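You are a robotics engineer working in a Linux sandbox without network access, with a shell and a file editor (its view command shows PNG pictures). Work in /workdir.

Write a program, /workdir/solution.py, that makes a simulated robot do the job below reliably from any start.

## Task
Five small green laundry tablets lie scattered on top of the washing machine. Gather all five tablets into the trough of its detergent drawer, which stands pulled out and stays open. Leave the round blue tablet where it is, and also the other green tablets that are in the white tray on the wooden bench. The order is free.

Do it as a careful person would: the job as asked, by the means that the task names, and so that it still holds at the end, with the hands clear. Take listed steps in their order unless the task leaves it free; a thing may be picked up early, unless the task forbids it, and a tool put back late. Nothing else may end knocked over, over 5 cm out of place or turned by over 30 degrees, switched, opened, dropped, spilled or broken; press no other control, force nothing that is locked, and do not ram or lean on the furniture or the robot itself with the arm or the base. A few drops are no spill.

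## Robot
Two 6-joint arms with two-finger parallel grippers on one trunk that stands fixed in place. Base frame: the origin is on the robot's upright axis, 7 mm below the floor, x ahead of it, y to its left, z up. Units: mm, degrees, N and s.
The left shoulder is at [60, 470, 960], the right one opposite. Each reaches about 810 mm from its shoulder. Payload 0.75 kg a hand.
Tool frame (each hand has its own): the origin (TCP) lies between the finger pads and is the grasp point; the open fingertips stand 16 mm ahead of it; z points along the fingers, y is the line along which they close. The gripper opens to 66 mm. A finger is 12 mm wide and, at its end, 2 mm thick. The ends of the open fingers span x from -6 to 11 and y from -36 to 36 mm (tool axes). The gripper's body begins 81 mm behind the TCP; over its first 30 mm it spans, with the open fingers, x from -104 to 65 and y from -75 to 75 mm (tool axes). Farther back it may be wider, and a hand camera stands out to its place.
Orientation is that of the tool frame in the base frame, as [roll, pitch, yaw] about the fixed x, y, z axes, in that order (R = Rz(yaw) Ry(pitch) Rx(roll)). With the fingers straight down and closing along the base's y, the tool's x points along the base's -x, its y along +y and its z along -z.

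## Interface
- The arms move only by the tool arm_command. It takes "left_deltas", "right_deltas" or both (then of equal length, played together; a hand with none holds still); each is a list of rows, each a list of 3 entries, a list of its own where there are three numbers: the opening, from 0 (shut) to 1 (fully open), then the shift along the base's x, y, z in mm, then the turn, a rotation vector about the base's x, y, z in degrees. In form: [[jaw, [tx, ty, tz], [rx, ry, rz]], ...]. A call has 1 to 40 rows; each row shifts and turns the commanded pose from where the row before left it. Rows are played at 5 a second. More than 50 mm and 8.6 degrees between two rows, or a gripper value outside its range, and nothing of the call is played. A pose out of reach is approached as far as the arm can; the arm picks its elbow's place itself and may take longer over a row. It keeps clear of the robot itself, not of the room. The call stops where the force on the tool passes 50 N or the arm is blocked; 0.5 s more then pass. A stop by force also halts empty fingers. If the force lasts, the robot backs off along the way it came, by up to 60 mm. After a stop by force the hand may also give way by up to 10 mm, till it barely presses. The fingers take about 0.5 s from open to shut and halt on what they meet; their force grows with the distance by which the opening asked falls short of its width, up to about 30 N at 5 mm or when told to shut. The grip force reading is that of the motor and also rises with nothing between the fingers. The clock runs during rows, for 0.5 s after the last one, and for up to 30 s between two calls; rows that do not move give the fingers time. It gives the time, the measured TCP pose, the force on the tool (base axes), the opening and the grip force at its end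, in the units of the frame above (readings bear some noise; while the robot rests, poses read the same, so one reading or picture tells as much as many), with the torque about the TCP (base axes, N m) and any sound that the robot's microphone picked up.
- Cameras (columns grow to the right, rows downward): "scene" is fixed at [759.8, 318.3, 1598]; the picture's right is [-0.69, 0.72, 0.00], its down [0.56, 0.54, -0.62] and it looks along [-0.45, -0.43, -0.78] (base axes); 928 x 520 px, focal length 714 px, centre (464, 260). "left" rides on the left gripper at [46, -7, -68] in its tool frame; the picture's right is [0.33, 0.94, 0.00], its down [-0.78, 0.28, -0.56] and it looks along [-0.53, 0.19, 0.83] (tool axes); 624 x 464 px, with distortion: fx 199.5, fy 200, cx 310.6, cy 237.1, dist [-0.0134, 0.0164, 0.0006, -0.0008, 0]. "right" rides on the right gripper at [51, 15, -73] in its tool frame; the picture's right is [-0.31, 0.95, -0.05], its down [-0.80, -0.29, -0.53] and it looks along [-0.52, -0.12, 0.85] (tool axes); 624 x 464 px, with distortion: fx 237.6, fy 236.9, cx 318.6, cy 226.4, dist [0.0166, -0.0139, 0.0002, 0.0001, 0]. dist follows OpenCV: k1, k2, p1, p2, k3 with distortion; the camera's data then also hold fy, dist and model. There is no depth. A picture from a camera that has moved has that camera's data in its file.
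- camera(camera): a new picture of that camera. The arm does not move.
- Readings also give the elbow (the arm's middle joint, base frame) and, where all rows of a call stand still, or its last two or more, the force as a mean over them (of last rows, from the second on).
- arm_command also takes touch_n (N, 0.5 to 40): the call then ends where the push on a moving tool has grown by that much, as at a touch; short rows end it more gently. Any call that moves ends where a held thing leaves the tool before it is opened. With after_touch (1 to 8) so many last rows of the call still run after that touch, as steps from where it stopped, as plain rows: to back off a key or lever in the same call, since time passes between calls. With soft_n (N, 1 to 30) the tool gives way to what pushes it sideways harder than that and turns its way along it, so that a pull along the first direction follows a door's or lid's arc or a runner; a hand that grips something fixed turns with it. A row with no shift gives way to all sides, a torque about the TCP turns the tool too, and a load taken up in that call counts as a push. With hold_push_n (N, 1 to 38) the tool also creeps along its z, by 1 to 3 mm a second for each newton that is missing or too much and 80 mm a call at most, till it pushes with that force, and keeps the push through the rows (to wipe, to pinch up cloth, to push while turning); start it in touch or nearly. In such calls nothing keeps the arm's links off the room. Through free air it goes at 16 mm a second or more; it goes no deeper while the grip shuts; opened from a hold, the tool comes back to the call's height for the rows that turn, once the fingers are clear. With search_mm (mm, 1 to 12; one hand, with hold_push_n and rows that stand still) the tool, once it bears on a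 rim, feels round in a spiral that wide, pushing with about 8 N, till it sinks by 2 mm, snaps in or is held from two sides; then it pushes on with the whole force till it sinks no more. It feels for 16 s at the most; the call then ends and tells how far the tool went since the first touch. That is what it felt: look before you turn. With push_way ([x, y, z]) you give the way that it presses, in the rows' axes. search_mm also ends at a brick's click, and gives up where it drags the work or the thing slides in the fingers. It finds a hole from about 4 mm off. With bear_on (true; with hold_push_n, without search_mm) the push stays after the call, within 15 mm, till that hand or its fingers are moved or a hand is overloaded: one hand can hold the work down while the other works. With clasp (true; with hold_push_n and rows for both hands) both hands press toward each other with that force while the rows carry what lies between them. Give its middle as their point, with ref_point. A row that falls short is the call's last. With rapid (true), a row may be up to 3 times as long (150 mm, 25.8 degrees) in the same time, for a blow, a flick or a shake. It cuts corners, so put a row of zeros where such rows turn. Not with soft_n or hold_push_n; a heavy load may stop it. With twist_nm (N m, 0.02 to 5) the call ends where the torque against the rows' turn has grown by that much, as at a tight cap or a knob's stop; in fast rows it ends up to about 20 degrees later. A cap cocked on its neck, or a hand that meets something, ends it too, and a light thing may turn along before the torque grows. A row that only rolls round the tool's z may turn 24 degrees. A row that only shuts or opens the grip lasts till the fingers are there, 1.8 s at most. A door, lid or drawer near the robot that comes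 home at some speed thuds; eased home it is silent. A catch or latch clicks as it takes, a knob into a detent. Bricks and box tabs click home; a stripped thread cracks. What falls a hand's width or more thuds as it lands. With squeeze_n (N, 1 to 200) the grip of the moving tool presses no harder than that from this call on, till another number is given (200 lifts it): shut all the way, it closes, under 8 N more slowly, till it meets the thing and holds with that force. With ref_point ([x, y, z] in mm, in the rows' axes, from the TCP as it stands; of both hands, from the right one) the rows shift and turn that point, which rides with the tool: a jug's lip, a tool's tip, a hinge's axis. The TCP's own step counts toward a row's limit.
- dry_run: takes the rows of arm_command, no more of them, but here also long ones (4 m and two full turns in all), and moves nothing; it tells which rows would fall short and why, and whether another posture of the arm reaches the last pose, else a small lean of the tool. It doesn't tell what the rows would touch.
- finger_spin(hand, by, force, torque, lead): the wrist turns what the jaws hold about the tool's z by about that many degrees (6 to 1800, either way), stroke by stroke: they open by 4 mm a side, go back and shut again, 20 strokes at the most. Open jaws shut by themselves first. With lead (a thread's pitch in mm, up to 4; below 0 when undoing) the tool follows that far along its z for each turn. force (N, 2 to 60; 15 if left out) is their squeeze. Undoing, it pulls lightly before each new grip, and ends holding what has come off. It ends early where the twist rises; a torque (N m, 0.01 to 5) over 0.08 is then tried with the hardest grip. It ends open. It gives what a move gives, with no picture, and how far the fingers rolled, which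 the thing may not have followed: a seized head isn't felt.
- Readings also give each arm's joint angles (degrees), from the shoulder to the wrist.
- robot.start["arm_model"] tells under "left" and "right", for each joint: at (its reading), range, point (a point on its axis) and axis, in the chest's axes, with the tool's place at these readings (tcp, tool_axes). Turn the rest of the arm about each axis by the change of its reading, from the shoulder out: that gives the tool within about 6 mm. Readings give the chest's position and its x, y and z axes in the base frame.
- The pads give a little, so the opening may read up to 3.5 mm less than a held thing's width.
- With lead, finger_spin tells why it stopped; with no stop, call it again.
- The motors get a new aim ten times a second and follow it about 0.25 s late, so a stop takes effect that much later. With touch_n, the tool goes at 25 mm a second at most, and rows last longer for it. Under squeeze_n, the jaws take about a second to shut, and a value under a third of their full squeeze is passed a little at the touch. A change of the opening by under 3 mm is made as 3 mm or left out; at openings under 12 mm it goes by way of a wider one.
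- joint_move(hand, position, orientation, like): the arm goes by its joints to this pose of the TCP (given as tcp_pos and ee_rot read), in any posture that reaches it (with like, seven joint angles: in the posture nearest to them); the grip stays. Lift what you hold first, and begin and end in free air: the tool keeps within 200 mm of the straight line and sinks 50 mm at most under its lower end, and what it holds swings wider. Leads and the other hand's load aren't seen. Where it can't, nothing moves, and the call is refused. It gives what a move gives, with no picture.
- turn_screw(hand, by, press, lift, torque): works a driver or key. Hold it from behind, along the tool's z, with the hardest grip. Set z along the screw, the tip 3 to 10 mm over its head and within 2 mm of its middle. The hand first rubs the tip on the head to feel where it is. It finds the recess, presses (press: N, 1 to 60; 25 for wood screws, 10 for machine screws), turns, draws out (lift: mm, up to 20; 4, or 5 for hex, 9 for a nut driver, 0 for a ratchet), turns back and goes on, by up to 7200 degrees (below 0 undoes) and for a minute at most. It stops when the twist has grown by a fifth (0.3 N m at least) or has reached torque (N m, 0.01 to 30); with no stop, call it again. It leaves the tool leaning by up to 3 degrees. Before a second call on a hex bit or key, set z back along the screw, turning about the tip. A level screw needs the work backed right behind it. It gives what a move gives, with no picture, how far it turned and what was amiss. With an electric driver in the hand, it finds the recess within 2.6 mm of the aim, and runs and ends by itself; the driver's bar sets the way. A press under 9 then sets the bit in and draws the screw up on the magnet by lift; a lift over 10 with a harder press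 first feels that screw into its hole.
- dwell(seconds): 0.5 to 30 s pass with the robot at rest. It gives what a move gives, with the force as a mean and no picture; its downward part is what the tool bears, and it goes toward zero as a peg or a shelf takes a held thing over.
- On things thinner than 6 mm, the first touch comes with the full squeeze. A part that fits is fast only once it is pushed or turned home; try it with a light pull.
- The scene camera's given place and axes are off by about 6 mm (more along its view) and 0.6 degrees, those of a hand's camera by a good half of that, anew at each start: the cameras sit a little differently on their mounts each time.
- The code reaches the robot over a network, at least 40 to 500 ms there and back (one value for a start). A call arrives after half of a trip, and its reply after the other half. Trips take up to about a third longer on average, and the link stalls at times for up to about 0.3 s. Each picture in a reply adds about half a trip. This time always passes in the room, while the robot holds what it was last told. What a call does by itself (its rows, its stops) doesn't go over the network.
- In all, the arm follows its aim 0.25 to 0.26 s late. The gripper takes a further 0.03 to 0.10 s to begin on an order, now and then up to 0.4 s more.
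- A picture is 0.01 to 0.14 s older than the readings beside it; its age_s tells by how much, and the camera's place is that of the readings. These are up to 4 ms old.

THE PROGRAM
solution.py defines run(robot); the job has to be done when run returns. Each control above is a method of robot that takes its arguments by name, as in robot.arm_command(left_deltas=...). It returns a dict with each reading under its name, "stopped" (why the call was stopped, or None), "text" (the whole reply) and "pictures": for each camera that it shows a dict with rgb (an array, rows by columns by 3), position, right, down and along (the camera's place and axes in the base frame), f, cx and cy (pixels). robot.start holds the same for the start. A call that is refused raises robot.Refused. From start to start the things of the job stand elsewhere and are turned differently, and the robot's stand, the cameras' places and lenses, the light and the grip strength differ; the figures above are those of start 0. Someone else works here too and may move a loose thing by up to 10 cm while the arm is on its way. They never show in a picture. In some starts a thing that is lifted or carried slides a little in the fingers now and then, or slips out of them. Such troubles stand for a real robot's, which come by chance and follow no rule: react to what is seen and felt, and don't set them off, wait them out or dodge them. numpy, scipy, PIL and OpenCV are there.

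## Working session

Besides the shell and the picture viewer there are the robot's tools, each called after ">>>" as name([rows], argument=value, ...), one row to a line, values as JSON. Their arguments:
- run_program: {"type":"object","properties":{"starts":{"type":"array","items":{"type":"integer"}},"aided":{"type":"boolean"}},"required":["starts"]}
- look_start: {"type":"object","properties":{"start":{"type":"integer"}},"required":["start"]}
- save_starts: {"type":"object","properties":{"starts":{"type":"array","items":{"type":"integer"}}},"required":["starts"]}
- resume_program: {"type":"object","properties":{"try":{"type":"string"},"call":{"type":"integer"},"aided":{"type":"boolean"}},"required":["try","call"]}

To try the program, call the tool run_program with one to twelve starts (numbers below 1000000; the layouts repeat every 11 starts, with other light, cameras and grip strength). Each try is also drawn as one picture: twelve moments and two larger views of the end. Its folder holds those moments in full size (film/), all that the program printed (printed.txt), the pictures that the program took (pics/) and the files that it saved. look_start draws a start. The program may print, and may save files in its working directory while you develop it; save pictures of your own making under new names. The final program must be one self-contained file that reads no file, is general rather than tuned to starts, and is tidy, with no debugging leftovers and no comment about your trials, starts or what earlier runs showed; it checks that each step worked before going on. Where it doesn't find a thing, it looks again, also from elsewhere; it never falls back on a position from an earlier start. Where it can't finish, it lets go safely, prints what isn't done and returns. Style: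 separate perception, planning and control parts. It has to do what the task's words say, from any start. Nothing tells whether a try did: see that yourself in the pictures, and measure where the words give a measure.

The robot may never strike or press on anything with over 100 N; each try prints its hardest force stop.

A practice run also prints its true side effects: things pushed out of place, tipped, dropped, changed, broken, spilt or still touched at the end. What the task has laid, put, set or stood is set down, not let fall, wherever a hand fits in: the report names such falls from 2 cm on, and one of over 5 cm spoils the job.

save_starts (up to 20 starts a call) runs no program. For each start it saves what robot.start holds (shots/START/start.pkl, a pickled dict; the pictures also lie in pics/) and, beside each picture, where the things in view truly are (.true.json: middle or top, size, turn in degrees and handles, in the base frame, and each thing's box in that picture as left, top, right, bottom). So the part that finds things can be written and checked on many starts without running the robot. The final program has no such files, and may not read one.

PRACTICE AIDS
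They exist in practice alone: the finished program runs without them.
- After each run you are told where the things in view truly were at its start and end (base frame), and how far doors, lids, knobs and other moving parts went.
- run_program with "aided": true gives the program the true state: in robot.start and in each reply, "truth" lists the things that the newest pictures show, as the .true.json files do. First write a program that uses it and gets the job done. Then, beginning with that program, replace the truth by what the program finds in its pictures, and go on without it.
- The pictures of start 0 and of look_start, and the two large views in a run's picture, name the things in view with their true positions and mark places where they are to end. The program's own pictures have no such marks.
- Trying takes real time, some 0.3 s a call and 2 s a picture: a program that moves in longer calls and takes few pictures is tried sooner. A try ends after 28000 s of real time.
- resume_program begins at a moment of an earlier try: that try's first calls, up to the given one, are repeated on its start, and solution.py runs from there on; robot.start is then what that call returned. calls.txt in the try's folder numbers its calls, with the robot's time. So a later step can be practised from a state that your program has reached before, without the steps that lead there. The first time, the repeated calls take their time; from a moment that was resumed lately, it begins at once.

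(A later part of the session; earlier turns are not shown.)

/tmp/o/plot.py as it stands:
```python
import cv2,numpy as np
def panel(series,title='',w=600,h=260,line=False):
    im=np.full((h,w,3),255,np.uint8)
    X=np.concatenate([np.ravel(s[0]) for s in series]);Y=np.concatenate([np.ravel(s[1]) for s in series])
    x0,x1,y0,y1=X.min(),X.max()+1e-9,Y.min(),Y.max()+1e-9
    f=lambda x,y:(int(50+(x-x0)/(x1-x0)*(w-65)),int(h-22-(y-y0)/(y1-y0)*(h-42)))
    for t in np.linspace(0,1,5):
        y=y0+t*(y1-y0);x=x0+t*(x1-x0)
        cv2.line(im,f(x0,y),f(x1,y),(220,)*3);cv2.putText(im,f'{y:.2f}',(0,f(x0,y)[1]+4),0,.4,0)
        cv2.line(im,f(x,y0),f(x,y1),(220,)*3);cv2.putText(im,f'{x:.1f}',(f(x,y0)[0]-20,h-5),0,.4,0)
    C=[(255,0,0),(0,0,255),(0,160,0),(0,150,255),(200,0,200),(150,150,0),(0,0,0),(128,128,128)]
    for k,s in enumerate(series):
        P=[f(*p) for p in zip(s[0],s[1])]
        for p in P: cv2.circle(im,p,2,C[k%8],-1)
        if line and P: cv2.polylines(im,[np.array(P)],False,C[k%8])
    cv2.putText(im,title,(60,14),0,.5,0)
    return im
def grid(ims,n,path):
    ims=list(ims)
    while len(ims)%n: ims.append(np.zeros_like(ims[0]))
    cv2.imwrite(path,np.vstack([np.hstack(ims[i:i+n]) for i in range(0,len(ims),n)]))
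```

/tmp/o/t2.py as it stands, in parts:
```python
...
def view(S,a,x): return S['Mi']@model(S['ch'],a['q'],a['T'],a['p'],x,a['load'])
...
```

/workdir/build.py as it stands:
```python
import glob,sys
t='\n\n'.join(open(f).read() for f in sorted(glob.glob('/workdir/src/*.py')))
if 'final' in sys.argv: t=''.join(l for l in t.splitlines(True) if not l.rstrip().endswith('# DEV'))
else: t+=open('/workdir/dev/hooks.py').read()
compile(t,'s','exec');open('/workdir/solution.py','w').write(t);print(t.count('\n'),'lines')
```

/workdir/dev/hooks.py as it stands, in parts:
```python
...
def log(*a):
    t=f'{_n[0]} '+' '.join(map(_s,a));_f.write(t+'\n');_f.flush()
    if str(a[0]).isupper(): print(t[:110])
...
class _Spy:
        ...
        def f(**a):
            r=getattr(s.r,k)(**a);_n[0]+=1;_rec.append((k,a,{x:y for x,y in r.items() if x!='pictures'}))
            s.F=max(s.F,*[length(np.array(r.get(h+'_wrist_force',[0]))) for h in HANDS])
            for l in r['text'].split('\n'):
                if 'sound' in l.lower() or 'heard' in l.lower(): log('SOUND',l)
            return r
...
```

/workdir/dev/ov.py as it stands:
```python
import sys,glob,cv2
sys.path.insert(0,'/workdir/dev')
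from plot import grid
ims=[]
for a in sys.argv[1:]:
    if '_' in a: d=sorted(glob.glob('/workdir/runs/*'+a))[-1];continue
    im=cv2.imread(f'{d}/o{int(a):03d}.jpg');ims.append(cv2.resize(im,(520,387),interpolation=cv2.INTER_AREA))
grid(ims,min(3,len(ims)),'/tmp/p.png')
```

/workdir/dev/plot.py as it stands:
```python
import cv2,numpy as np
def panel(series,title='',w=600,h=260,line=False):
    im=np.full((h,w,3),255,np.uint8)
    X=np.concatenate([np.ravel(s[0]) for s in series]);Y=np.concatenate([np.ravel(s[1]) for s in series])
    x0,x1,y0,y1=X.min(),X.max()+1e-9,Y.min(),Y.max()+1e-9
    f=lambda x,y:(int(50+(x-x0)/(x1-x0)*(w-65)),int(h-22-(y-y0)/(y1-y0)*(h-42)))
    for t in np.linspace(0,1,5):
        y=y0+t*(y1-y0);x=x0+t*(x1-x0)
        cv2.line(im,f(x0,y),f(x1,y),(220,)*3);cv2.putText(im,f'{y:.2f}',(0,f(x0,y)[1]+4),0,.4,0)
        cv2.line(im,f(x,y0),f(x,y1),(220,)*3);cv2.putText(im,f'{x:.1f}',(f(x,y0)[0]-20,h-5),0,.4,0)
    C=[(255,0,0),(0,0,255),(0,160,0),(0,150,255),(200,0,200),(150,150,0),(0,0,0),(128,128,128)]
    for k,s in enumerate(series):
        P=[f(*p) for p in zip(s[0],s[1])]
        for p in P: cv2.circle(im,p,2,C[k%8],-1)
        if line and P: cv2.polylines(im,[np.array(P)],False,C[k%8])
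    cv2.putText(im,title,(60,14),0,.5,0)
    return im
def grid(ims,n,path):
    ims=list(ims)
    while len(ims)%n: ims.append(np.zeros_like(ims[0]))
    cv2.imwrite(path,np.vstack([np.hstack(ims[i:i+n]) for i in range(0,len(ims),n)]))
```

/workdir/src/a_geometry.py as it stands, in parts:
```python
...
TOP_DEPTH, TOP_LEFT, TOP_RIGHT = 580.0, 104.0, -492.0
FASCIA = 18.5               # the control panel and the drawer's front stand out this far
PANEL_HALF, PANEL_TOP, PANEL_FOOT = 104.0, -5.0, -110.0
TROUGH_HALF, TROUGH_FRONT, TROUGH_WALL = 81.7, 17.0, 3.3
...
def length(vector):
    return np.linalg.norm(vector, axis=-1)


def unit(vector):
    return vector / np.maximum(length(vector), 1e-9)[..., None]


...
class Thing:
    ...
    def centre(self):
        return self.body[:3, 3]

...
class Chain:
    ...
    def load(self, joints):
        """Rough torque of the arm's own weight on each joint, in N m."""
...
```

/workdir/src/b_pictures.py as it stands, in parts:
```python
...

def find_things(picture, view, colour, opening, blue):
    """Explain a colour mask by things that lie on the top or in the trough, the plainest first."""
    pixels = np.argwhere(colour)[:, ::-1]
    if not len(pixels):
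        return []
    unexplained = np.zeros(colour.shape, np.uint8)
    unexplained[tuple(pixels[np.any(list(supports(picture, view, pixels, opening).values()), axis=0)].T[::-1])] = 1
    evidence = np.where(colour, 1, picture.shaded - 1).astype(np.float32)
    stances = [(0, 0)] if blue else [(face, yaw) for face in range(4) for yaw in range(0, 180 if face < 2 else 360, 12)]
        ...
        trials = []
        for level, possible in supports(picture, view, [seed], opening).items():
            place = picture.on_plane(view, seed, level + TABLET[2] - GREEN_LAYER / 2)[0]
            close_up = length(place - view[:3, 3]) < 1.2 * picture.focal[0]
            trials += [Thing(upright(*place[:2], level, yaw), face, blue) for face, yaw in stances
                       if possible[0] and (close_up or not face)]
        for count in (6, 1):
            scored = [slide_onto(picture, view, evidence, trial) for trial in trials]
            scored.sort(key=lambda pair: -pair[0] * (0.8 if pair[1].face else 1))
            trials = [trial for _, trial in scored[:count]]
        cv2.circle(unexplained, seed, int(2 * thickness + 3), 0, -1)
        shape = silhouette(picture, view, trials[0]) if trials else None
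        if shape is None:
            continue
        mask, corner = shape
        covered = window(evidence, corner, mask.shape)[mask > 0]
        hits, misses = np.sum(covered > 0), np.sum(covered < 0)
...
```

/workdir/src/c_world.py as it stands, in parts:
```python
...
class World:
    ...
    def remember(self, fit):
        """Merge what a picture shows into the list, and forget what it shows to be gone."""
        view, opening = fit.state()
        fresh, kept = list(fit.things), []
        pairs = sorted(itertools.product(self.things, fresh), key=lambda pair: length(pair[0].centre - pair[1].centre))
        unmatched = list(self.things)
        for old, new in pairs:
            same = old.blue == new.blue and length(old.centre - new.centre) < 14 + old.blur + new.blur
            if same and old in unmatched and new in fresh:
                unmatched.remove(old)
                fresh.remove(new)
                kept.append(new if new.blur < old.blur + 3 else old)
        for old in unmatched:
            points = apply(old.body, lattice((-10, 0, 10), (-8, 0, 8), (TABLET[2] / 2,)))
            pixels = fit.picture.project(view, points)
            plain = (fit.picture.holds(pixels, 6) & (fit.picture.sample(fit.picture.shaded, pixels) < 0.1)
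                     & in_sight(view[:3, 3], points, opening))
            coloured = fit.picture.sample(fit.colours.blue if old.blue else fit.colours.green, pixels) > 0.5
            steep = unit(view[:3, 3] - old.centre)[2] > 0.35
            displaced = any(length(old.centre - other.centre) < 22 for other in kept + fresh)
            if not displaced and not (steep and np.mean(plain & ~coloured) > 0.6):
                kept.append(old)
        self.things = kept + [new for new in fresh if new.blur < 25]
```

View /tmp/p.png

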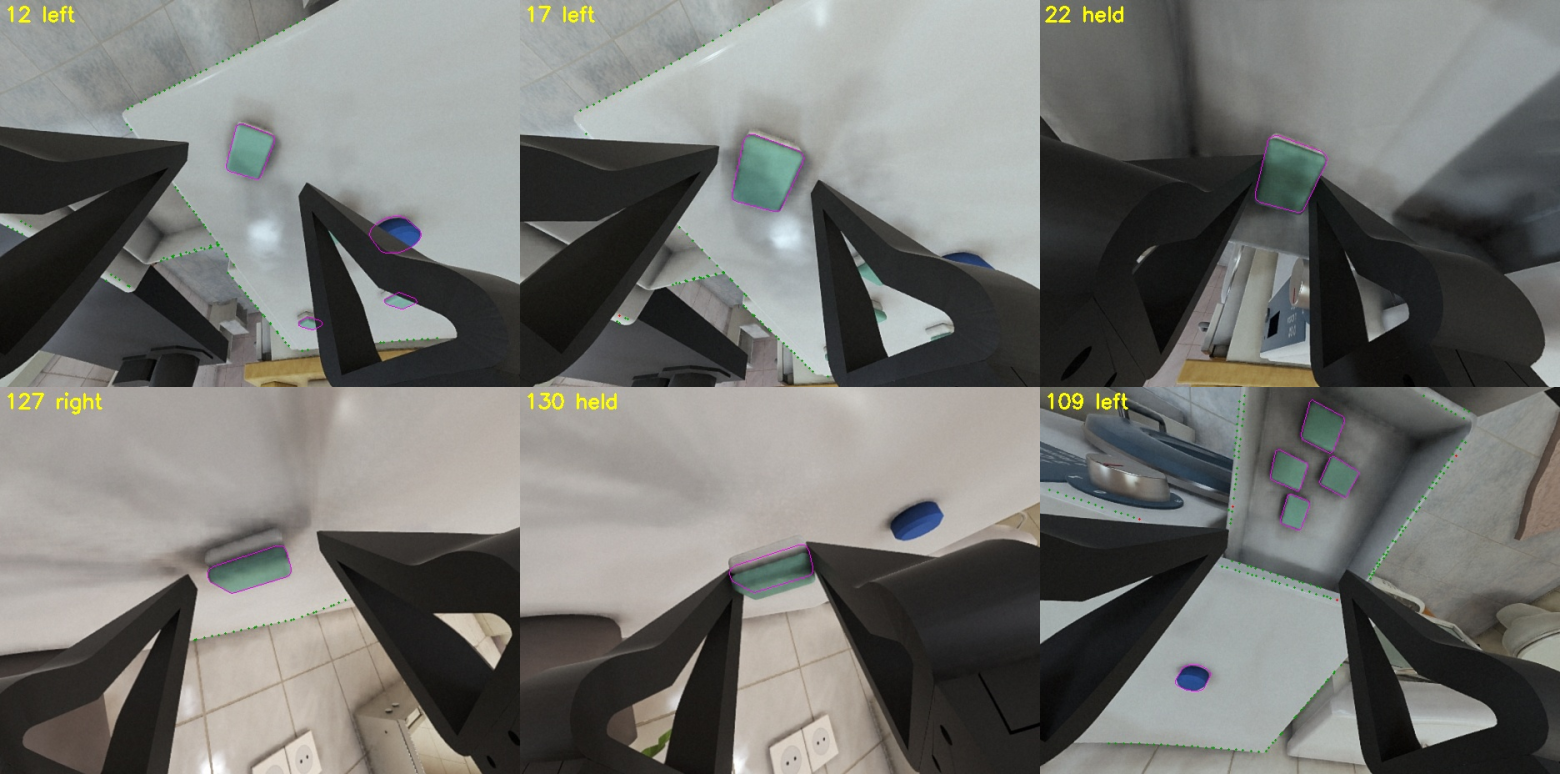

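```bash
cd /workdir && python - <<'E'
b=open('src/b_pictures.py').read()
b=b.replace('''            scored.sort(key=''','''            scored = [(score, trial) for score, trial in scored if is_borne(trial, opening)]
            scored.sort(key=''')
b=b.replace('''def find_things(''','''def is_borne(thing, opening):
    """Whether a thing has the top or the trough's floor under its middle."""
    x, y, _ = thing.centre
    if thing.in_drawer:
        return x > TROUGH_FRONT - opening and abs(y) < TROUGH_HALF
    return x > (-FASCIA if y < -PANEL_HALF else 0) - 2 and TOP_RIGHT - 2 < y < TOP_LEFT + 2


def find_things(''')
open('src/b_pictures.py','w').write(b)
c=open('src/c_world.py').read()
c=c.replace('''        self.things = kept + [new for new in fresh if new.blur < 25]
''','''
        def hides_one_below(new):
            """A tablet in the trough that peeps over the top's edge looks like one on that edge."""
            ray = unit(new.centre - view[:3, 3])
            return not new.in_drawer and new.centre[0] < 25 and any(
                old.in_drawer and length(np.cross(old.centre - new.centre, ray)) < 25 for old in kept)

        self.things = kept + [new for new in fresh if new.blur < 25 and not hides_one_below(new)]
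''')
open('src/c_world.py','w').write(c)
E
python build.py
```

```text
1487 lines
```

>>> run_program(starts=[2,3,5,6,7,9])

```text
start 2: the program ran to its end; ended at 446 s after 186 calls; force stops 0; side effects: none; picture: runs/010_start2/film.png
truly, at the start (base frame, mm): laundry tablet middle [481.0, 144.0, 871.0], turned -71.0 degrees; inside of the detergent drawer top [346.0, 118.0, 764.0], turned -89.0 degrees; laundry tablet middle [571.0, -74.0, 871.0], turned 10.0 degrees; laundry tablet middle [642.0, -73.0, 871.0], turned -54.0 degrees; laundry tablet middle [523.0, -20.0, 871.0], turned 91.0 degrees; laundry tablet middle [633.0, -139.0, 871.0], turned 76.0 degrees; detergent drawer middle [342.0, 119.0, 792.0], slid to 133.9 (shut 0.0, open 200.0); washing machine programme dial middle [363.0, -63.0, 803.0], turned to 0.0 degrees (shut 0.0, open 250.0); cistern tablet middle [631.0, 87.0, 871.0], turned -89.0 degrees; washing machine start button middle [374.0, -337.0, 790.0], slid to -0.0 (shut 0.0, open 3.0); laundry tablet middle [428.0, -486.0, 913.0], turned -89.0 degrees
truly, at the end (base frame, mm): laundry tablet middle [363.0, 74.0, 772.0], turned 1.0 degrees; inside of the detergent drawer top [346.0, 118.0, 764.0], turned -89.0 degrees; laundry tablet middle [310.0, 133.0, 772.0], turned 0.0 degrees; laundry tablet middle [353.0, 163.0, 772.0], turned -1.0 degrees; laundry tablet middle [319.0, 88.0, 772.0], turned 1.0 degrees; laundry tablet middle [364.0, 118.0, 772.0], turned 180.0 degrees; sponge middle [313.0, -566.0, 916.0]; laundry tablet middle [428.0, -486.0, 913.0], turned -89.0 degrees; laundry tablet middle [429.0, -531.0, 913.0], turned -80.0 degrees; laundry tablet middle [478.0, -485.0, 913.0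], turned -62.0 degrees; pod tray middle [454.0, -531.0, 918.0], turned -89.0 degrees; laundry tablet middle [429.0, -576.0, 913.0], turned -71.0 degrees; laundry tablet middle [479.0, -530.0, 913.0], turned -53.0 degrees; laundry tablet middle [479.0, -575.0, 913.0], turned -44.0 degrees; nail brush middle [331.0, -674.0, 917.0], turned -15.0 degrees; washing machine start button middle [374.0, -337.0, 790.0], slid to -0.0 (shut 0.0, open 3.0)
truly, parts that move: detergent drawer slides from 0 (shut) to 200 (open) mm: 133.9 at the start, 133.9 to 133.9 on the way, 133.9 at the end; washing machine programme dial turns from 0 (shut) to 250 (open) degrees: 0 at the start, 0 to 0 on the way, 0 at the end; washing machine start button slides from 0 (shut) to 3 (open) mm: -0 at the start, -0 to -0 on the way, -0 at the end; washing machine door turns from 0 (shut) to 130 (open) degrees: 0 at the start, 0 to 0 on the way, 0 at the end; washing machine drum turns from 0 (shut) to 360 (open) degrees: 0 at the start, 0 to 0 on the way, 0 at the end
5 in the drawer
186 END F36 real 582

start 3: the program ran to its end; ended at 335 s after 154 calls; force stops 0; side effects: none; picture: runs/010_start3/film.png
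truly, at the start (base frame, mm): laundry tablet middle [536.0, 92.0, 868.0], turned 81.0 degrees; inside of the detergent drawer top [349.0, 144.0, 761.0], turned -88.0 degrees; laundry tablet middle [539.0, 33.0, 868.0], turned 4.0 degrees; laundry tablet middle [563.0, -25.0, 868.0], turned 67.0 degrees; laundry tablet middle [588.0, -159.0, 868.0], turned -19.0 degrees; laundry tablet middle [523.0, 160.0, 868.0], turned -165.0 degrees; detergent drawer middle [345.0, 144.0, 789.0], slid to 194.0 (shut 0.0, open 200.0); washing machine programme dial middle [432.0, -35.0, 800.0], turned to 0.0 degrees (shut 0.0, open 250.0); cistern tablet middle [588.0, 120.0, 868.0], turned -88.0 degrees; sponge middle [391.0, -497.0, 913.0]; laundry tablet middle [562.0, -453.0, 910.0], turned -61.0 degrees; pod tray middle [539.0, -499.0, 915.0], turned -88.0 degrees
truly, at the end (base frame, mm): laundry tablet middle [304.0, 119.0, 769.0], turned -88.0 degrees; inside of the detergent drawer top [349.0, 144.0, 761.0], turned -88.0 degrees; laundry tablet middle [396.0, 116.0, 769.0], turned -27.0 degrees; laundry tablet middle [347.0, 142.0, 769.0], turned -28.0 degrees; laundry tablet middle [348.0, 182.0, 769.0], turned 3.0 degrees; laundry tablet middle [348.0, 99.0, 769.0], turned 93.0 degrees; sponge middle [391.0, -497.0, 913.0]; laundry tablet middle [512.0, -455.0, 910.0], turned -88.0 degrees; laundry tablet middle [514.0, -500.0, 910.0], turned -79.0 degrees; laundry tablet middle [516.0, -545.0, 910.0], turned -70.0 degrees; pod tray middle [539.0, -499.0, 915.0], turned -88.0 degrees; nail brush middle [403.0, -667.0, 914.0], turned -19.0 degrees; laundry tablet middle [562.0, -453.0, 910.0], turned -61.0 degrees; laundry tablet middle [564.0, -498.0, 910.0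], turned -52.0 degrees; laundry tablet middle [566.0, -543.0, 910.0], turned -43.0 degrees; dryer water tank middle [483.0, -521.0, 802.0], turned -88.0 degrees
truly, parts that move: detergent drawer slides from 0 (shut) to 200 (open) mm: 194 at the start, 194 to 194.7 on the way, 194.7 at the end; washing machine programme dial turns from 0 (shut) to 250 (open) degrees: 0 at the start, 0 to 0 on the way, 0 at the end; tumble dryer programme dial turns from 0 (shut) to 240 (open) degrees: 0 at the start, 0 to 0 on the way, 0 at the end; washing machine start button slides from 0 (shut) to 3 (open) mm: -0 at the start, -0 to -0 on the way, -0 at the end; washing machine door turns from 0 (shut) to 130 (open) degrees: 0 at the start, 0 to 0 on the way, 0 at the end; soap dispenser battery cover turns from 0 (shut) to 115 (open) degrees: -0 at the start, -0 to -0 on the way, -0 at the end
5 in the drawer
154 END F36 real 440

start 5: the program ran to its end; ended at 436 s after 202 calls; force stops 0; side effects: none; picture: runs/010_start5/film.png
truly, at the start (base frame, mm): laundry tablet middle [568.0, 142.0, 877.0], turned 170.0 degrees; inside of the detergent drawer top [350.0, 128.0, 770.0], turned -90.0 degrees; laundry tablet middle [553.0, -52.0, 877.0], turned 32.0 degrees; laundry tablet middle [505.0, -120.0, 877.0], turned -149.0 degrees; laundry tablet middle [463.0, -210.0, 877.0], turned -169.0 degrees; laundry tablet middle [595.0, -182.0, 877.0], turned 103.0 degrees; washing machine programme dial middle [390.0, -54.0, 809.0], turned to 0.0 degrees (shut 0.0, open 250.0); washing machine start button middle [397.0, -329.0, 796.0], slid to -0.0 (shut 0.0, open 3.0); cistern tablet middle [616.0, -43.0, 877.0], turned -90.0 degrees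; laundry tablet middle [449.0, -478.0, 919.0], turned -90.0 degrees; detergent drawer middle [346.0, 128.0, 798.0], slid to 159.3 (shut 0.0, open 200.0); laundry tablet middle [499.0, -478.0, 919.0], turned -63.0 degrees; laundry tablet middle [448.0, -523.0, 919.0], turned -81.0 degrees; pod tray middle [473.0, -523.0, 924.0], turned -90.0 degrees; sponge middle [350.0, -558.0, 922.0]; laundry tablet middle [498.0, -523.0, 919.0], turned -54.0 degrees
truly, at the end (base frame, mm): laundry tablet middle [307.0, 153.0, 778.0], turned 0.0 degrees; inside of the detergent drawer top [350.0, 128.0, 770.0], turned -90.0 degrees; laundry tablet middle [305.0, 87.0, 778.0], turned -4.0 degrees; laundry tablet middle [390.0, 108.0, 778.0], turned 2.0 degrees; laundry tablet middle [347.0, 105.0, 778.0], turned -90.0 degrees; laundry tablet middle [344.0, 102.0, 795.0], turned 180.0 degrees; sponge middle [350.0, -558.0, 922.0]; laundry tablet middle [449.0, -478.0, 919.0], turned -90.0 degrees; laundry tablet middle [448.0, -523.0, 919.0], turned -81.0 degrees; pod tray middle [473.0, -523.0, 924.0], turned -90.0 degrees; laundry tablet middle [499.0, -478.0, 919.0], turned -63.0 degrees; laundry tablet middle [448.0, -568.0, 919.0], turned -72.0 degrees; laundry tablet middle [498.0, -523.0, 919.0], turned -54.0 degrees; laundry tablet middle [498.0, -568.0, 919.0], turned -45.0 degrees; nail brush middle [350.0, -694.0, 923.0], turned 5.0 degrees; washing machine start button middle [397.0, -329.0, 796.0], slid to -0.0 (shut 0.0, open 3.0)
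truly, parts that move: washing machine programme dial turns from 0 (shut) to 250 (open) degrees: 0 at the start, 0 to 0 on the way, 0 at the end; washing machine start button slides from 0 (shut) to 3 (open) mm: -0 at the start, -0 to -0 on the way, -0 at the end; detergent drawer slides from 0 (shut) to 200 (open) mm: 159.3 at the start, 159.3 to 159.3 on the way, 159.3 at the end
4 in the drawer
202 END F36 real 537

start 6: the program ran to its end; ended at 268 s after 112 calls; force stops 0; side effects: none; picture: runs/010_start6/film.png
truly, at the start (base frame, mm): laundry tablet middle [630.0, -421.0, 862.0], turned 90.0 degrees; inside of the detergent drawer top [370.0, -267.0, 755.0], turned -128.0 degrees; laundry tablet middle [484.0, -447.0, 862.0], turned -121.0 degrees; laundry tablet middle [403.0, -608.0, 862.0], turned 46.0 degrees; laundry tablet middle [351.0, -669.0, 862.0], turned -130.0 degrees; laundry tablet middle [484.0, -637.0, 862.0], turned 120.0 degrees; washing machine programme dial middle [317.0, -458.0, 795.0], turned to 0.0 degrees (shut 0.0, open 250.0); detergent drawer middle [367.0, -264.0, 784.0], slid to 195.1 (shut 0.0, open 200.0); cistern tablet middle [550.0, -529.0, 863.0], turned -128.0 degrees
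truly, at the end (base frame, mm): laundry tablet middle [399.0, -297.0, 763.0], turned 82.0 degrees; inside of the detergent drawer top [369.0, -266.0, 755.0], turned -128.0 degrees; laundry tablet middle [358.0, -314.0, 763.0], turned -128.0 degrees; laundry tablet middle [334.0, -267.0, 763.0], turned 141.0 degrees; laundry tablet middle [419.0, -244.0, 763.0], turned -128.0 degrees; laundry tablet middle [354.0, -227.0, 763.0], turned -39.0 degrees; washing machine programme dial middle [317.0, -458.0, 795.0], turned to 0.0 degrees (shut 0.0, open 250.0); cistern tablet middle [550.0, -529.0, 863.0], turned -128.0 degrees; detergent drawer middle [366.0, -263.0, 784.0], slid to 197.0 (shut 0.0, open 200.0); washing machine start button middle [154.0, -678.0, 782.0], slid to -0.0 (shut 0.0, open 3.0)
truly, parts that move: washing machine programme dial turns from 0 (shut) to 250 (open) degrees: 0 at the start, 0 to 0 on the way, 0 at the end; detergent drawer slides from 0 (shut) to 200 (open) mm: 195.1 at the start, 195.1 to 197 on the way, 197 at the end; washing machine start button slides from 0 (shut) to 3 (open) mm: -0 at the start, -0 to -0 on the way, -0 at the end; washing machine door turns from 0 (shut) to 130 (open) degrees: 0 at the start, 0 to 0 on the way, 0 at the end; washing machine drum turns from 0 (shut) to 360 (open) degrees: 0 at the start, 0 to 0 on the way, 0 at the end
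87 MISS
96 BADLOOK right a0.33 z0.2 o199 D(-145,21) D(-136,-23) D(-88,-45) D(-66,-6) T(113,-329) B(199,-95)
5 in the drawer
112 END F33 real 377

start 7: the program ran to its end; ended at 367 s after 163 calls; force stops 0; side effects: none; picture: runs/010_start7/film.png
truly, at the start (base frame, mm): laundry tablet middle [518.0, 39.0, 879.0], turned 125.0 degrees; inside of the detergent drawer top [319.0, -45.0, 772.0], turned -86.0 degrees; laundry tablet middle [554.0, -56.0, 879.0], turned -136.0 degrees; laundry tablet middle [566.0, -281.0, 879.0], turned -34.0 degrees; laundry tablet middle [594.0, -352.0, 879.0], turned -66.0 degrees; laundry tablet middle [641.0, -243.0, 879.0], turned 122.0 degrees; washing machine programme dial middle [372.0, -224.0, 811.0], turned to 0.0 degrees (shut 0.0, open 250.0); detergent drawer middle [315.0, -45.0, 800.0], slid to 160.5 (shut 0.0, open 200.0); cistern tablet middle [593.0, -127.0, 879.0], turned -86.0 degrees; basin pop-up stopper middle [705.0, 606.0, 776.0], slid to 10.0 (shut 0.0, open 10.0); washing machine start button middle [398.0, -497.0, 798.0], slid to -0.0 (shut 0.0, open 3.0)
truly, at the end (base frame, mm): laundry tablet middle [353.0, -76.0, 780.0], turned 60.0 degrees; inside of the detergent drawer top [321.0, -45.0, 772.0], turned -86.0 degrees; laundry tablet middle [291.0, -74.0, 780.0], turned 3.0 degrees; laundry tablet middle [281.0, -13.0, 780.0], turned -176.0 degrees; laundry tablet middle [366.0, -36.0, 780.0], turned 5.0 degrees; laundry tablet middle [331.0, -18.0, 780.0], turned 94.0 degrees; laundry tablet middle [460.0, -642.0, 921.0], turned -86.0 degrees; washing machine start button middle [398.0, -497.0, 798.0], slid to -0.0 (shut 0.0, open 3.0); laundry tablet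 middle [510.0, -639.0, 921.0], turned -59.0 degrees; sponge middle [340.0, -732.0, 925.0]; laundry tablet middle [463.0, -687.0, 921.0], turned -77.0 degrees; washing machine programme dial middle [372.0, -224.0, 811.0], turned to 0.0 degrees (shut 0.0, open 250.0); pod tray middle [488.0, -686.0, 926.0], turned -86.0 degrees; laundry tablet middle [513.0, -684.0, 921.0], turned -50.0 degrees; laundry tablet middle [466.0, -732.0, 921.0], turned -68.0 degrees; cistern tablet middle [632.0, -586.0, 917.0], turned -86.0 degrees
truly, parts that move: washing machine programme dial turns from 0 (shut) to 250 (open) degrees: 0 at the start, 0 to 0 on the way, 0 at the end; detergent drawer slides from 0 (shut) to 200 (open) mm: 160.5 at the start, 158.4 to 160.5 on the way, 158.4 at the end; basin pop-up stopper slides from 0 (shut) to 10 (open) mm: 10 at the start, 10 to 10 on the way, 10 at the end; washing machine start button slides from 0 (shut) to 3 (open) mm: -0 at the start, -0 to -0 on the way, -0 at the end; washing machine door turns from 0 (shut) to 130 (open) degrees: 0 at the start, 0 to 0 on the way, 0 at the end
20 BADLOOK left a0.34 z1.9 o159 T(133,69) T(161,-27) T(163,-265) T(180,-324) B(194,-98) T(234,-219)
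20 MISS
22 BADLOOK left a0.34 z1.8 o159 T(133,69) T(161,-27) T(163,-265) T(180,-324) B(194,-98) T(234,-219)
78 STOPPED stopped in row 9 (right hand): the held thing left the tool; the commanded pose is now the measured
78 MISS
5 in the drawer
163 END F36 real 487

start 9: the program ran to its end; ended at 389 s after 174 calls; force stops 0; side effects: none; picture: runs/010_start9/film.png
truly, at the start (base frame, mm): laundry tablet middle [587.0, 47.0, 874.0], turned 54.0 degrees; inside of the detergent drawer top [331.0, 53.0, 767.0], turned -91.0 degrees; laundry tablet middle [476.0, 29.0, 874.0], turned 56.0 degrees; laundry tablet middle [493.0, -204.0, 874.0], turned -24.0 degrees; laundry tablet middle [599.0, -254.0, 874.0], turned 5.0 degrees; laundry tablet middle [700.0, -123.0, 874.0], turned 86.0 degrees; washing machine start button middle [389.0, -404.0, 794.0], slid to -0.0 (shut 0.0, open 3.0); washing machine programme dial middle [384.0, -130.0, 807.0], turned to 0.0 degrees (shut 0.0, open 250.0); laundry tablet middle [440.0, -553.0, 916.0], turned -91.0 degrees; sponge middle [319.0, -541.0, 920.0]; laundry tablet middle [490.0, -554.0, 916.0], turned -64.0 degrees; cistern tablet middle [615.0, -511.0, 913.0], turned -91.0 degrees; laundry tablet middle [439.0, -598.0, 916.0], turned -82.0 degrees; pod tray middle [464.0, -599.0, 921.0], turned -91.0 degrees; laundry tablet middle [489.0, -599.0, 916.0], turned -55.0 degrees; cistern tablet middle [612.0, -49.0, 875.0], turned -91.0 degrees
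truly, at the end (base frame, mm): laundry tablet middle [352.0, 98.0, 775.0], turned 157.0 degrees; inside of the detergent drawer top [331.0, 53.0, 767.0], turned -91.0 degrees; laundry tablet middle [284.0, 76.0, 775.0], turned -91.0 degrees; laundry tablet middle [372.0, 30.0, 775.0], turned 179.0 degrees; laundry tablet middle [331.0, 60.0, 775.0], turned 91.0 degrees; laundry tablet middle [300.0, 16.0, 775.0], turned 86.0 degrees; sponge middle [319.0, -541.0, 920.0]; laundry tablet middle [440.0, -553.0, 916.0], turned -91.0 degrees; laundry tablet middle [439.0, -598.0, 916.0], turned -82.0 degrees; laundry tablet middle [490.0, -554.0, 916.0], turned -64.0 degrees; pod tray middle [464.0, -599.0, 921.0], turned -91.0 degrees; laundry tablet middle [489.0, -599.0, 916.0], turned -55.0 degrees; laundry tablet middle [439.0, -643.0, 916.0], turned -73.0 degrees; washing machine start button middle [389.0, -404.0, 794.0], slid to -0.0 (shut 0.0, open 3.0); laundry tablet middle [489.0, -644.0, 916.0], turned -46.0 degrees; dryer water tank middle [407.0, -618.0, 809.0], turned -91.0 degrees
truly, parts that move: washing machine start button slides from 0 (shut) to 3 (open) mm: -0 at the start, -0 to -0 on the way, -0 at the end; washing machine programme dial turns from 0 (shut) to 250 (open) degrees: 0 at the start, 0 to 0 on the way, 0 at the end; detergent drawer slides from 0 (shut) to 200 (open) mm: 173.4 at the start, 173.4 to 173.4 on the way, 173.4 at the end; washing machine drum turns from 0 (shut) to 360 (open) degrees: 0 at the start, 0 to 0 on the way, 0 at the end
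5 in the drawer
174 END F36 real 501
```

```bash
cd /workdir/runs; grep -E "down (left|right) \(-|  at \(-" 010_start5/log.txt; grep look 010_start5/log.txt | awk '$1>=130' | cut -c1-130 | sed -n '1p;6,14p'; echo; awk '$1>=76 && $1<=97' 010_start6/log.txt | cut -c1-125; echo; awk '$1>=72 && $1<=84' 010_start7/log.txt | cut -c1-140; cd ..; python dev/ov.py 010_start6 87 96 010_start7 20 77 80 010_start5 9
```

```text
50 down left (-115,-36,-75.9 a-180 t10 r12)
53   at (-117,-36,-75.9 a180 t10 r12)
68 down left (-115,23,-76.9 a-180 t10 r0)
72   at (-116,22,-77.6 a180 t10 r0)
108 down left (-31,-22,-75.6 a0 t10 r0)
112   at (-30,-22,-76.1 a0 t10 r0)
172 down left (-74,-23,-78.0 a0 t0 r0)
175   at (-73,-23,-75.9 a-0 t-0 r-0)
134 look right a0.70 z0.2 o158 D(-116,-41) D(-114,25) D(-31,-20) T(176,-308) B(196,-168)
157 look scene a0.67 z0.3 o158 D(-116,-41) D(-114,25) D(-31,-20) T(55,-33) B(196,-171)
161 look left a0.79 z1.2 o158 D(-116,-41) D(-114,25) D(-31,-20) T(45,-43) B(194,-167)
163 look left a0.72 z1.0 o158 D(-116,-41) D(-114,25) D(-31,-20) T(44,-45) B(193,-166)
169 look left a0.51 z2.8 o158 D(-116,-41) D(-114,25) D(-31,-20) T(46,-44) B(189,-163)
179 look left a0.77 z0.9 o158 D(-115,-41) D(-114,25) D(-73,-24) D(-30,-20) B(189,-163)
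180 look scene a0.75 z0.3 o158 D(-115,-41) D(-114,25) D(-73,-24) D(-30,-20) B(189,-163)
182 look left a0.73 z0.5 o158 D(-116,-41) D(-114,25) D(-77,-26) D(-30,-20) B(189,-163)
184 look left a0.77 z0.8 o158 D(-115,-41) D(-113,25) D(-75,-23) D(-30,-20) B(189,-163)
186 look left a0.70 z0.8 o158 D(-116,-41) D(-114,25) D(-74,-32) D(-31,-20) B(189,-163)

76   snap 27.2
77    miss right [-0.3 0.3 -0.5] [-0 1 -1 2 1 -4] [-0.1 1 0.1 1 -1 -1]
77   at (-146,23,-78.0 a-180 t10 r0)
79    miss right [-1.8 -1 -1.2] [0 -1 4 0 -1 1] [0 -1 -1 -1 1 1]
81 look right a0.70 z2.7 o197 D(-145,21) D(-136,-23) D(-88,-45) D(-66,-6) T(127,-330) B(199,-95)
82 look scene a0.81 z0.5 o197 D(-145,21) D(-136,-23) D(-88,-45) D(-66,-6) T(127,-330) B(199,-95)
83    miss right [-1.3 0.3 -0.7] [-1 -1 3 -0 -1 0] [-1 1 -1 -1 1 1]
84 look right a0.78 z0.8 o197 D(-145,21) D(-136,-23) D(-88,-45) D(-66,-6) T(128,-329) B(199,-95)
84 grasp right (129,-326,20.0 a89 t0 r0) m 8.1 w 28.0
85    miss right [-1.6 1.1 -1.5] [-1 -1 5 1 -2 -1] [1 1 1 0.8 -1 0.9]
86    miss right [0.3 0.1 -0.1] [-1 2 -3 2 4 -1] [0.2 1 1 -0.3 -1 0]
87 look right a0.46 z1.3 o197 D(-145,21) D(-136,-23) D(-88,-45) D(-66,-6) T(120,-330) B(199,-95)
87 MISS
88    miss right [-2.5 1.3 -0.4] [-0 -5 7 -1 -3 2] [0 -1 -1 0 1 0.3]
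90 look right a0.64 z2.7 o197 D(-145,21) D(-136,-23) D(-88,-45) D(-66,-6) T(113,-329) B(199,-95)
91 look scene a0.84 z0.5 o199 D(-145,21) D(-136,-23) D(-88,-45) D(-66,-6) T(113,-329) B(199,-95)
92    miss right [1.1 -0.2 0.6] [-0 -1 1 2 -3 0] [0.2 0.5 -1 1 -1 -1]
93 look right a0.65 z0.6 o199 D(-145,21) D(-136,-23) D(-88,-45) D(-66,-6) T(113,-329) B(199,-95)
93 grasp right (113,-326,20.0 a89 t0 r0) m 8.1 w 28.0
94    miss right [-0 0.8 0.4] [-0 -3 3 3 -3 -2] [0 1 1 -0.9 -1 -1]
95    miss right [-0.6 -1 -0.7] [-1 2 -1 -2 1 1] [0.1 1 1 -1 -1 0.6]
96 BADLOOK right a0.33 z0.2 o199 D(-145,21) D(-136,-23) D(-88,-45) D(-66,-6) T(113,-329) B(199,-95)
96   at (113,-327,19.2 a89 t-0 r0) foot [1.4 0.3 19.2]
97   width 27.2

72    miss right [-0.6 -0.3 -2.5] [-1 3 -1 4 2 -5] [0.1 1 1 0.2 -1 -1]
73    miss right [0.2 -1.4 -1] [-1 -2 7 0 -6 -2] [1 -1 1 -1 -1 1]
74 look right a0.63 z1.5 o158 D(-107,31) D(-102,-29) T(130,69) T(184,-328) B(195,-104) T(235,-225)
74   at (234,-226,21.1 a28 t20 r-0) foot [6.4 0.7 20.1]
75   width 35.3
76    miss right [0.7 0.1 1.9] [-1 -1 -1 2 -1 -2] [0.2 -1 -1 -0.4 1 1]
77   snap 35.3
77 down right (-68,23,-75.5 a0 t10 r0)
78 STOPPED stopped in row 9 (right hand): the held thing left the tool; the commanded pose is now the measured one
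78 MISS
80 look right a0.73 z1.1 o158 D(-107,31) D(-102,-29) T(130,69) T(184,-328) B(195,-104) T(204,-183)
81 look scene a0.78 z0.7 o158 D(-107,31) D(-102,-28) T(130,69) T(184,-328) B(195,-104) T(204,-183)
82    miss right [1.6 1.5 14] [-1 -11 -2 4 -3 -1] [-1 1 -1 1 1 -1]
83 look right a0.76 z0.9 o158 D(-107,31) D(-102,-28) T(130,69) T(184,-328) B(196,-104) T(204,-184)
83 grasp right (204,-184,21.8 a32 t15 r0) m 6.4 w 36.0
84    miss right [1.3 0.6 12.7] [-1 -12 0 4 -2 -4] [-0.1 1 1 -0.6 -1 -1]
```

View /tmp/p.png

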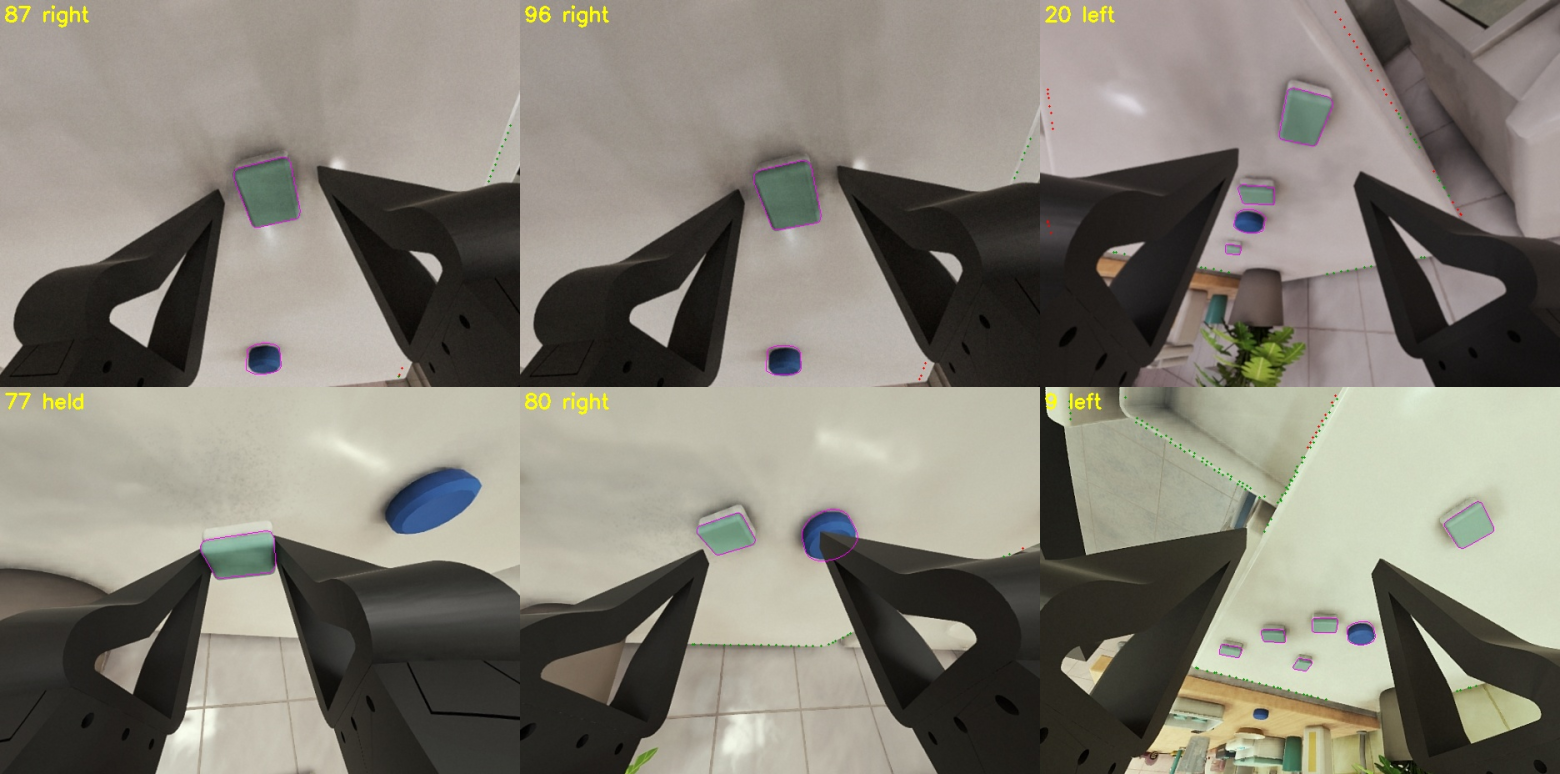

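```bash
cd /workdir/runs; grep -v "   miss" 010_start5/log.txt | awk '$1>=12 && $1<=50' | cut -c1-125 | sed -n '5,16p'; echo;  grep -i look 010_start7/log.txt | head -12 | cut -c1-120; cd ..; python dev/ov.py 010_start7 14 16 18
```

```text
20 grasp right (131,-180,22.3 a32 t25 r0) m 6.4 w 28.0
23 look right a0.73 z0.4 o158 T(44,-338) T(85,-248) T(134,-179) T(146,14) T(176,-308) B(195,-170)
23   at (132,-181,23.2 a32 t25 r-0) foot [8 0.7 21.8]
24   width 27.3
26   snap 27.3
26 down right (43,-51,25.7 a60 t35 r0)
29   snap 27.3
31   at (42,-52,24.0 a60 t35 r-0)
35 look right a0.70 z1.1 o158 T(44,-338) T(46,-49) T(85,-248) T(146,14) T(176,-308) B(195,-170)
36 look scene a0.65 z0.4 o158 T(44,-338) T(46,-49) T(85,-248) T(146,14) T(176,-308) B(195,-170)
40 look left a0.73 z0.9 o158 T(44,-338) T(45,-48) T(85,-248) T(146,14) T(176,-308) B(193,-168)
40 grasp left (43,-50,20.0 a-117 t0 r0) m 8.3 w 28.0

3 look scene a0.79 z2.0 o159 T(130,69) T(157,-251) T(160,-28) T(181,-324) B(195,-97) T(234,-219)
5 look right a0.54 z2.0 o161 T(136,68) T(157,-251) T(160,-28) T(181,-324) B(200,-108) T(234,-219)
7 look right a0.46 z2.4 o160 T(136,68) T(157,-251) T(160,-28) T(181,-324) B(200,-108) T(234,-219)
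9 look right a0.57 z1.9 o159 T(138,68) T(163,-265) T(168,-34) T(181,-324) B(202,-110) T(234,-219)
10 look scene a0.77 z0.5 o159 T(130,69) T(160,-28) T(163,-265) T(180,-324) B(195,-97) T(234,-219)
14 look left a0.64 z2.1 o159 T(133,69) T(163,-265) T(163,-29) T(180,-324) B(195,-97) T(234,-219)
16 look left a0.63 z2.1 o159 T(133,69) T(161,-27) T(163,-265) T(180,-324) B(195,-97) T(234,-219)
18 look left a0.80 z1.0 o159 T(133,69) T(161,-27) T(163,-265) T(180,-324) B(194,-98) T(234,-219)
20 BADLOOK left a0.34 z1.9 o159 T(133,69) T(161,-27) T(163,-265) T(180,-324) B(194,-98) T(234,-219)
22 BADLOOK left a0.34 z1.8 o159 T(133,69) T(161,-27) T(163,-265) T(180,-324) B(194,-98) T(234,-219)
23 look scene a0.77 z0.4 o159 T(131,69) T(157,-251) T(161,-27) T(181,-324) B(194,-98) T(234,-219)
27 look right a0.48 z4.9 o159 T(128,71) T(157,-251) T(160,-32) T(181,-324) B(193,-106) T(234,-219)
```

```bash
cd /workdir; grep -v "   miss" runs/010_start5/log.txt | awk '$1>=116 && $1<=134' | cut -c1-125; python dev/ov.py 010_start7 5 7 9 14 16 18
```

```text
116 look left a0.68 z0.4 o158 D(-116,-41) D(-114,25) D(-31,-20) T(44,-334) T(175,-307) B(196,-168)
117 look scene a0.71 z0.3 o158 D(-116,-41) D(-114,25) D(-31,-20) T(44,-334) B(196,-168)
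121 look right a0.88 z1.8 o158 D(-116,-41) D(-114,25) D(-31,-20) T(44,-337) T(175,-309) B(196,-168)
121 grasp right (46,-337,20.0 a11 t0 r0) m 8.8 w 28.0
124 look right a0.78 z0.7 o158 D(-116,-41) D(-114,25) D(-31,-20) T(45,-337) T(176,-308) B(196,-168)
124   at (47,-336,20.4 a11 t0 r-0) foot [3.1 -0.6 20.4]
125   width 27.3
127   snap 27.3
127 down right (43,-51,28.8 a60 t35 r0)
129   snap 27.3
130   at (44,-50,28.8 a60 t35 r-0)
134 look right a0.70 z0.2 o158 D(-116,-41) D(-114,25) D(-31,-20) T(176,-308) B(196,-168)
```

View /tmp/p.png

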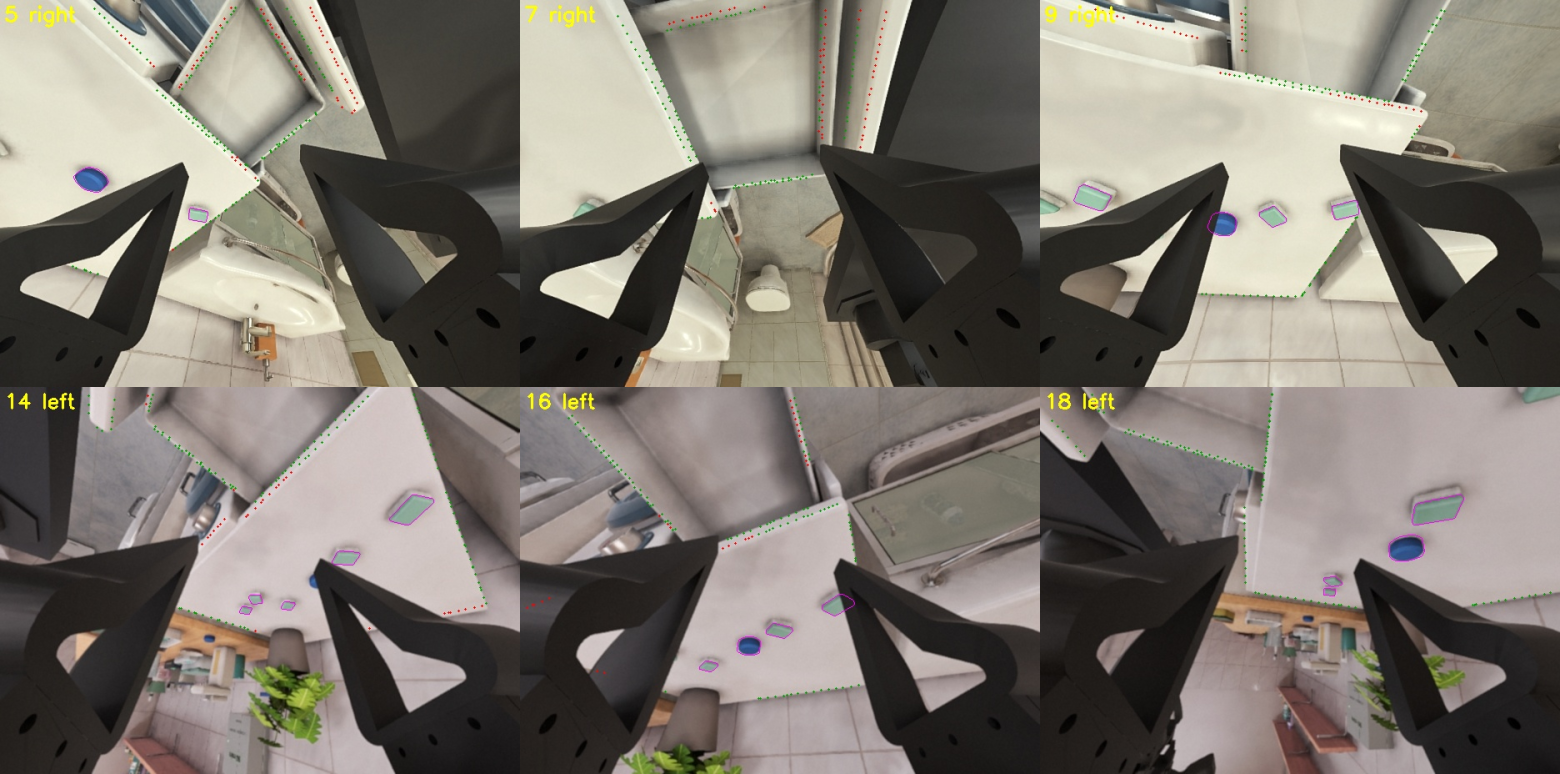

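```bash
cd /workdir; grep -v "   miss" runs/010_start5/log.txt | awk '$1>=140 && $1<=157' | cut -c1-100;  python dev/ov.py 010_start5 134 156 163
```

```text
142 look right a0.68 z0.6 o158 D(-116,-41) D(-114,25) D(-31,-20) T(177,-308) B(196,-171)
142   at (176,-309,22.5 a13 t15 r-0) foot [5.2 0.3 21.9]
143   width 35.4
145   snap 35.4
145 down right (42,-52,25.7 a60 t35 r0)
148   snap 35.4
152   at (42,-50,33.1 a60 t35 r0)
156 look right a0.70 z0.5 o158 D(-116,-41) D(-114,25) D(-31,-20) T(55,-33) B(196,-171)
157 look scene a0.67 z0.3 o158 D(-116,-41) D(-114,25) D(-31,-20) T(55,-33) B(196,-171)
```

View /tmp/p.png

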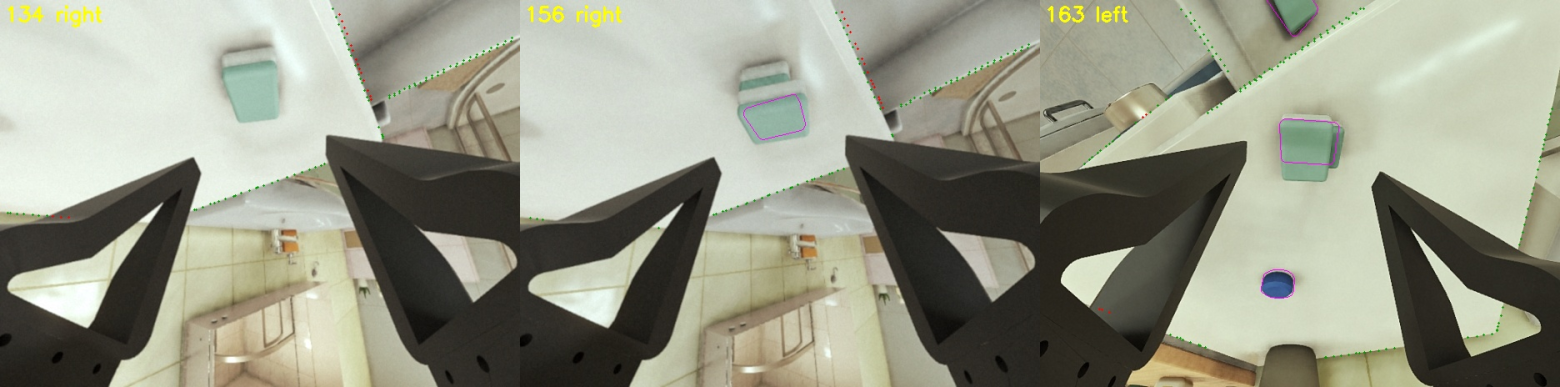

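```bash
cd /workdir/dev; cat >> lib.py <<'E'
import json,os
def load_pic(f):
    d=json.load(open(f[:-4]+'.json'));d['rgb']=cv2.imread(f)[...,::-1];return d
def looks(run):
    "sequence of (n, cam, data) for the looks of a run"
    for l in open(run+'/log.txt'):
        w=l.split()
        if w[1] in('look','BADLOOK'): yield int(w[0]),w[2],load_pic(f'{run}/pics/{int(w[0])+1-(0):03d}_{w[2]}.png' if os.path.exists(f'{run}/pics/{int(w[0])+1:03d}_{w[2]}.png') and not os.path.exists(f'{run}/pics/{int(w[0]):03d}_{w[2]}.png') else f'{run}/pics/{int(w[0]):03d}_{w[2]}.png')
E
ls ../runs/010_start5/pics/*.png | xargs -n1 basename | sed -n '1,12p;60,64p' | tr '\n' ' '; ls ../runs/010_start5/pics/*.png | wc -l;  ls ../runs/010_start5/o*.jpg | wc -l; sed -n 3,8p ../runs/010_start5/calls.txt | cut -c1-100; du -sh ../runs; df -h /workdir | tail -1
```

```text
000_left.png 000_right.png 000_scene.png 003_scene.png 006_left.png 008_left.png 011_left.png 012_scene.png 017_right.png 020_right.png 022_right.png 025_right.png 206_left.png 211_left.png 212_scene.png 214_left.png 216_left.png 71
68
3 3.8 s camera
4 15.2 s arm_command
5 15.4 s camera
6 19.5 s arm_command
7 19.7 s camera
8 23.3 s arm_command
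1.1G	../runs
/dev/vda        252G  2.9G   79G   4% /
```

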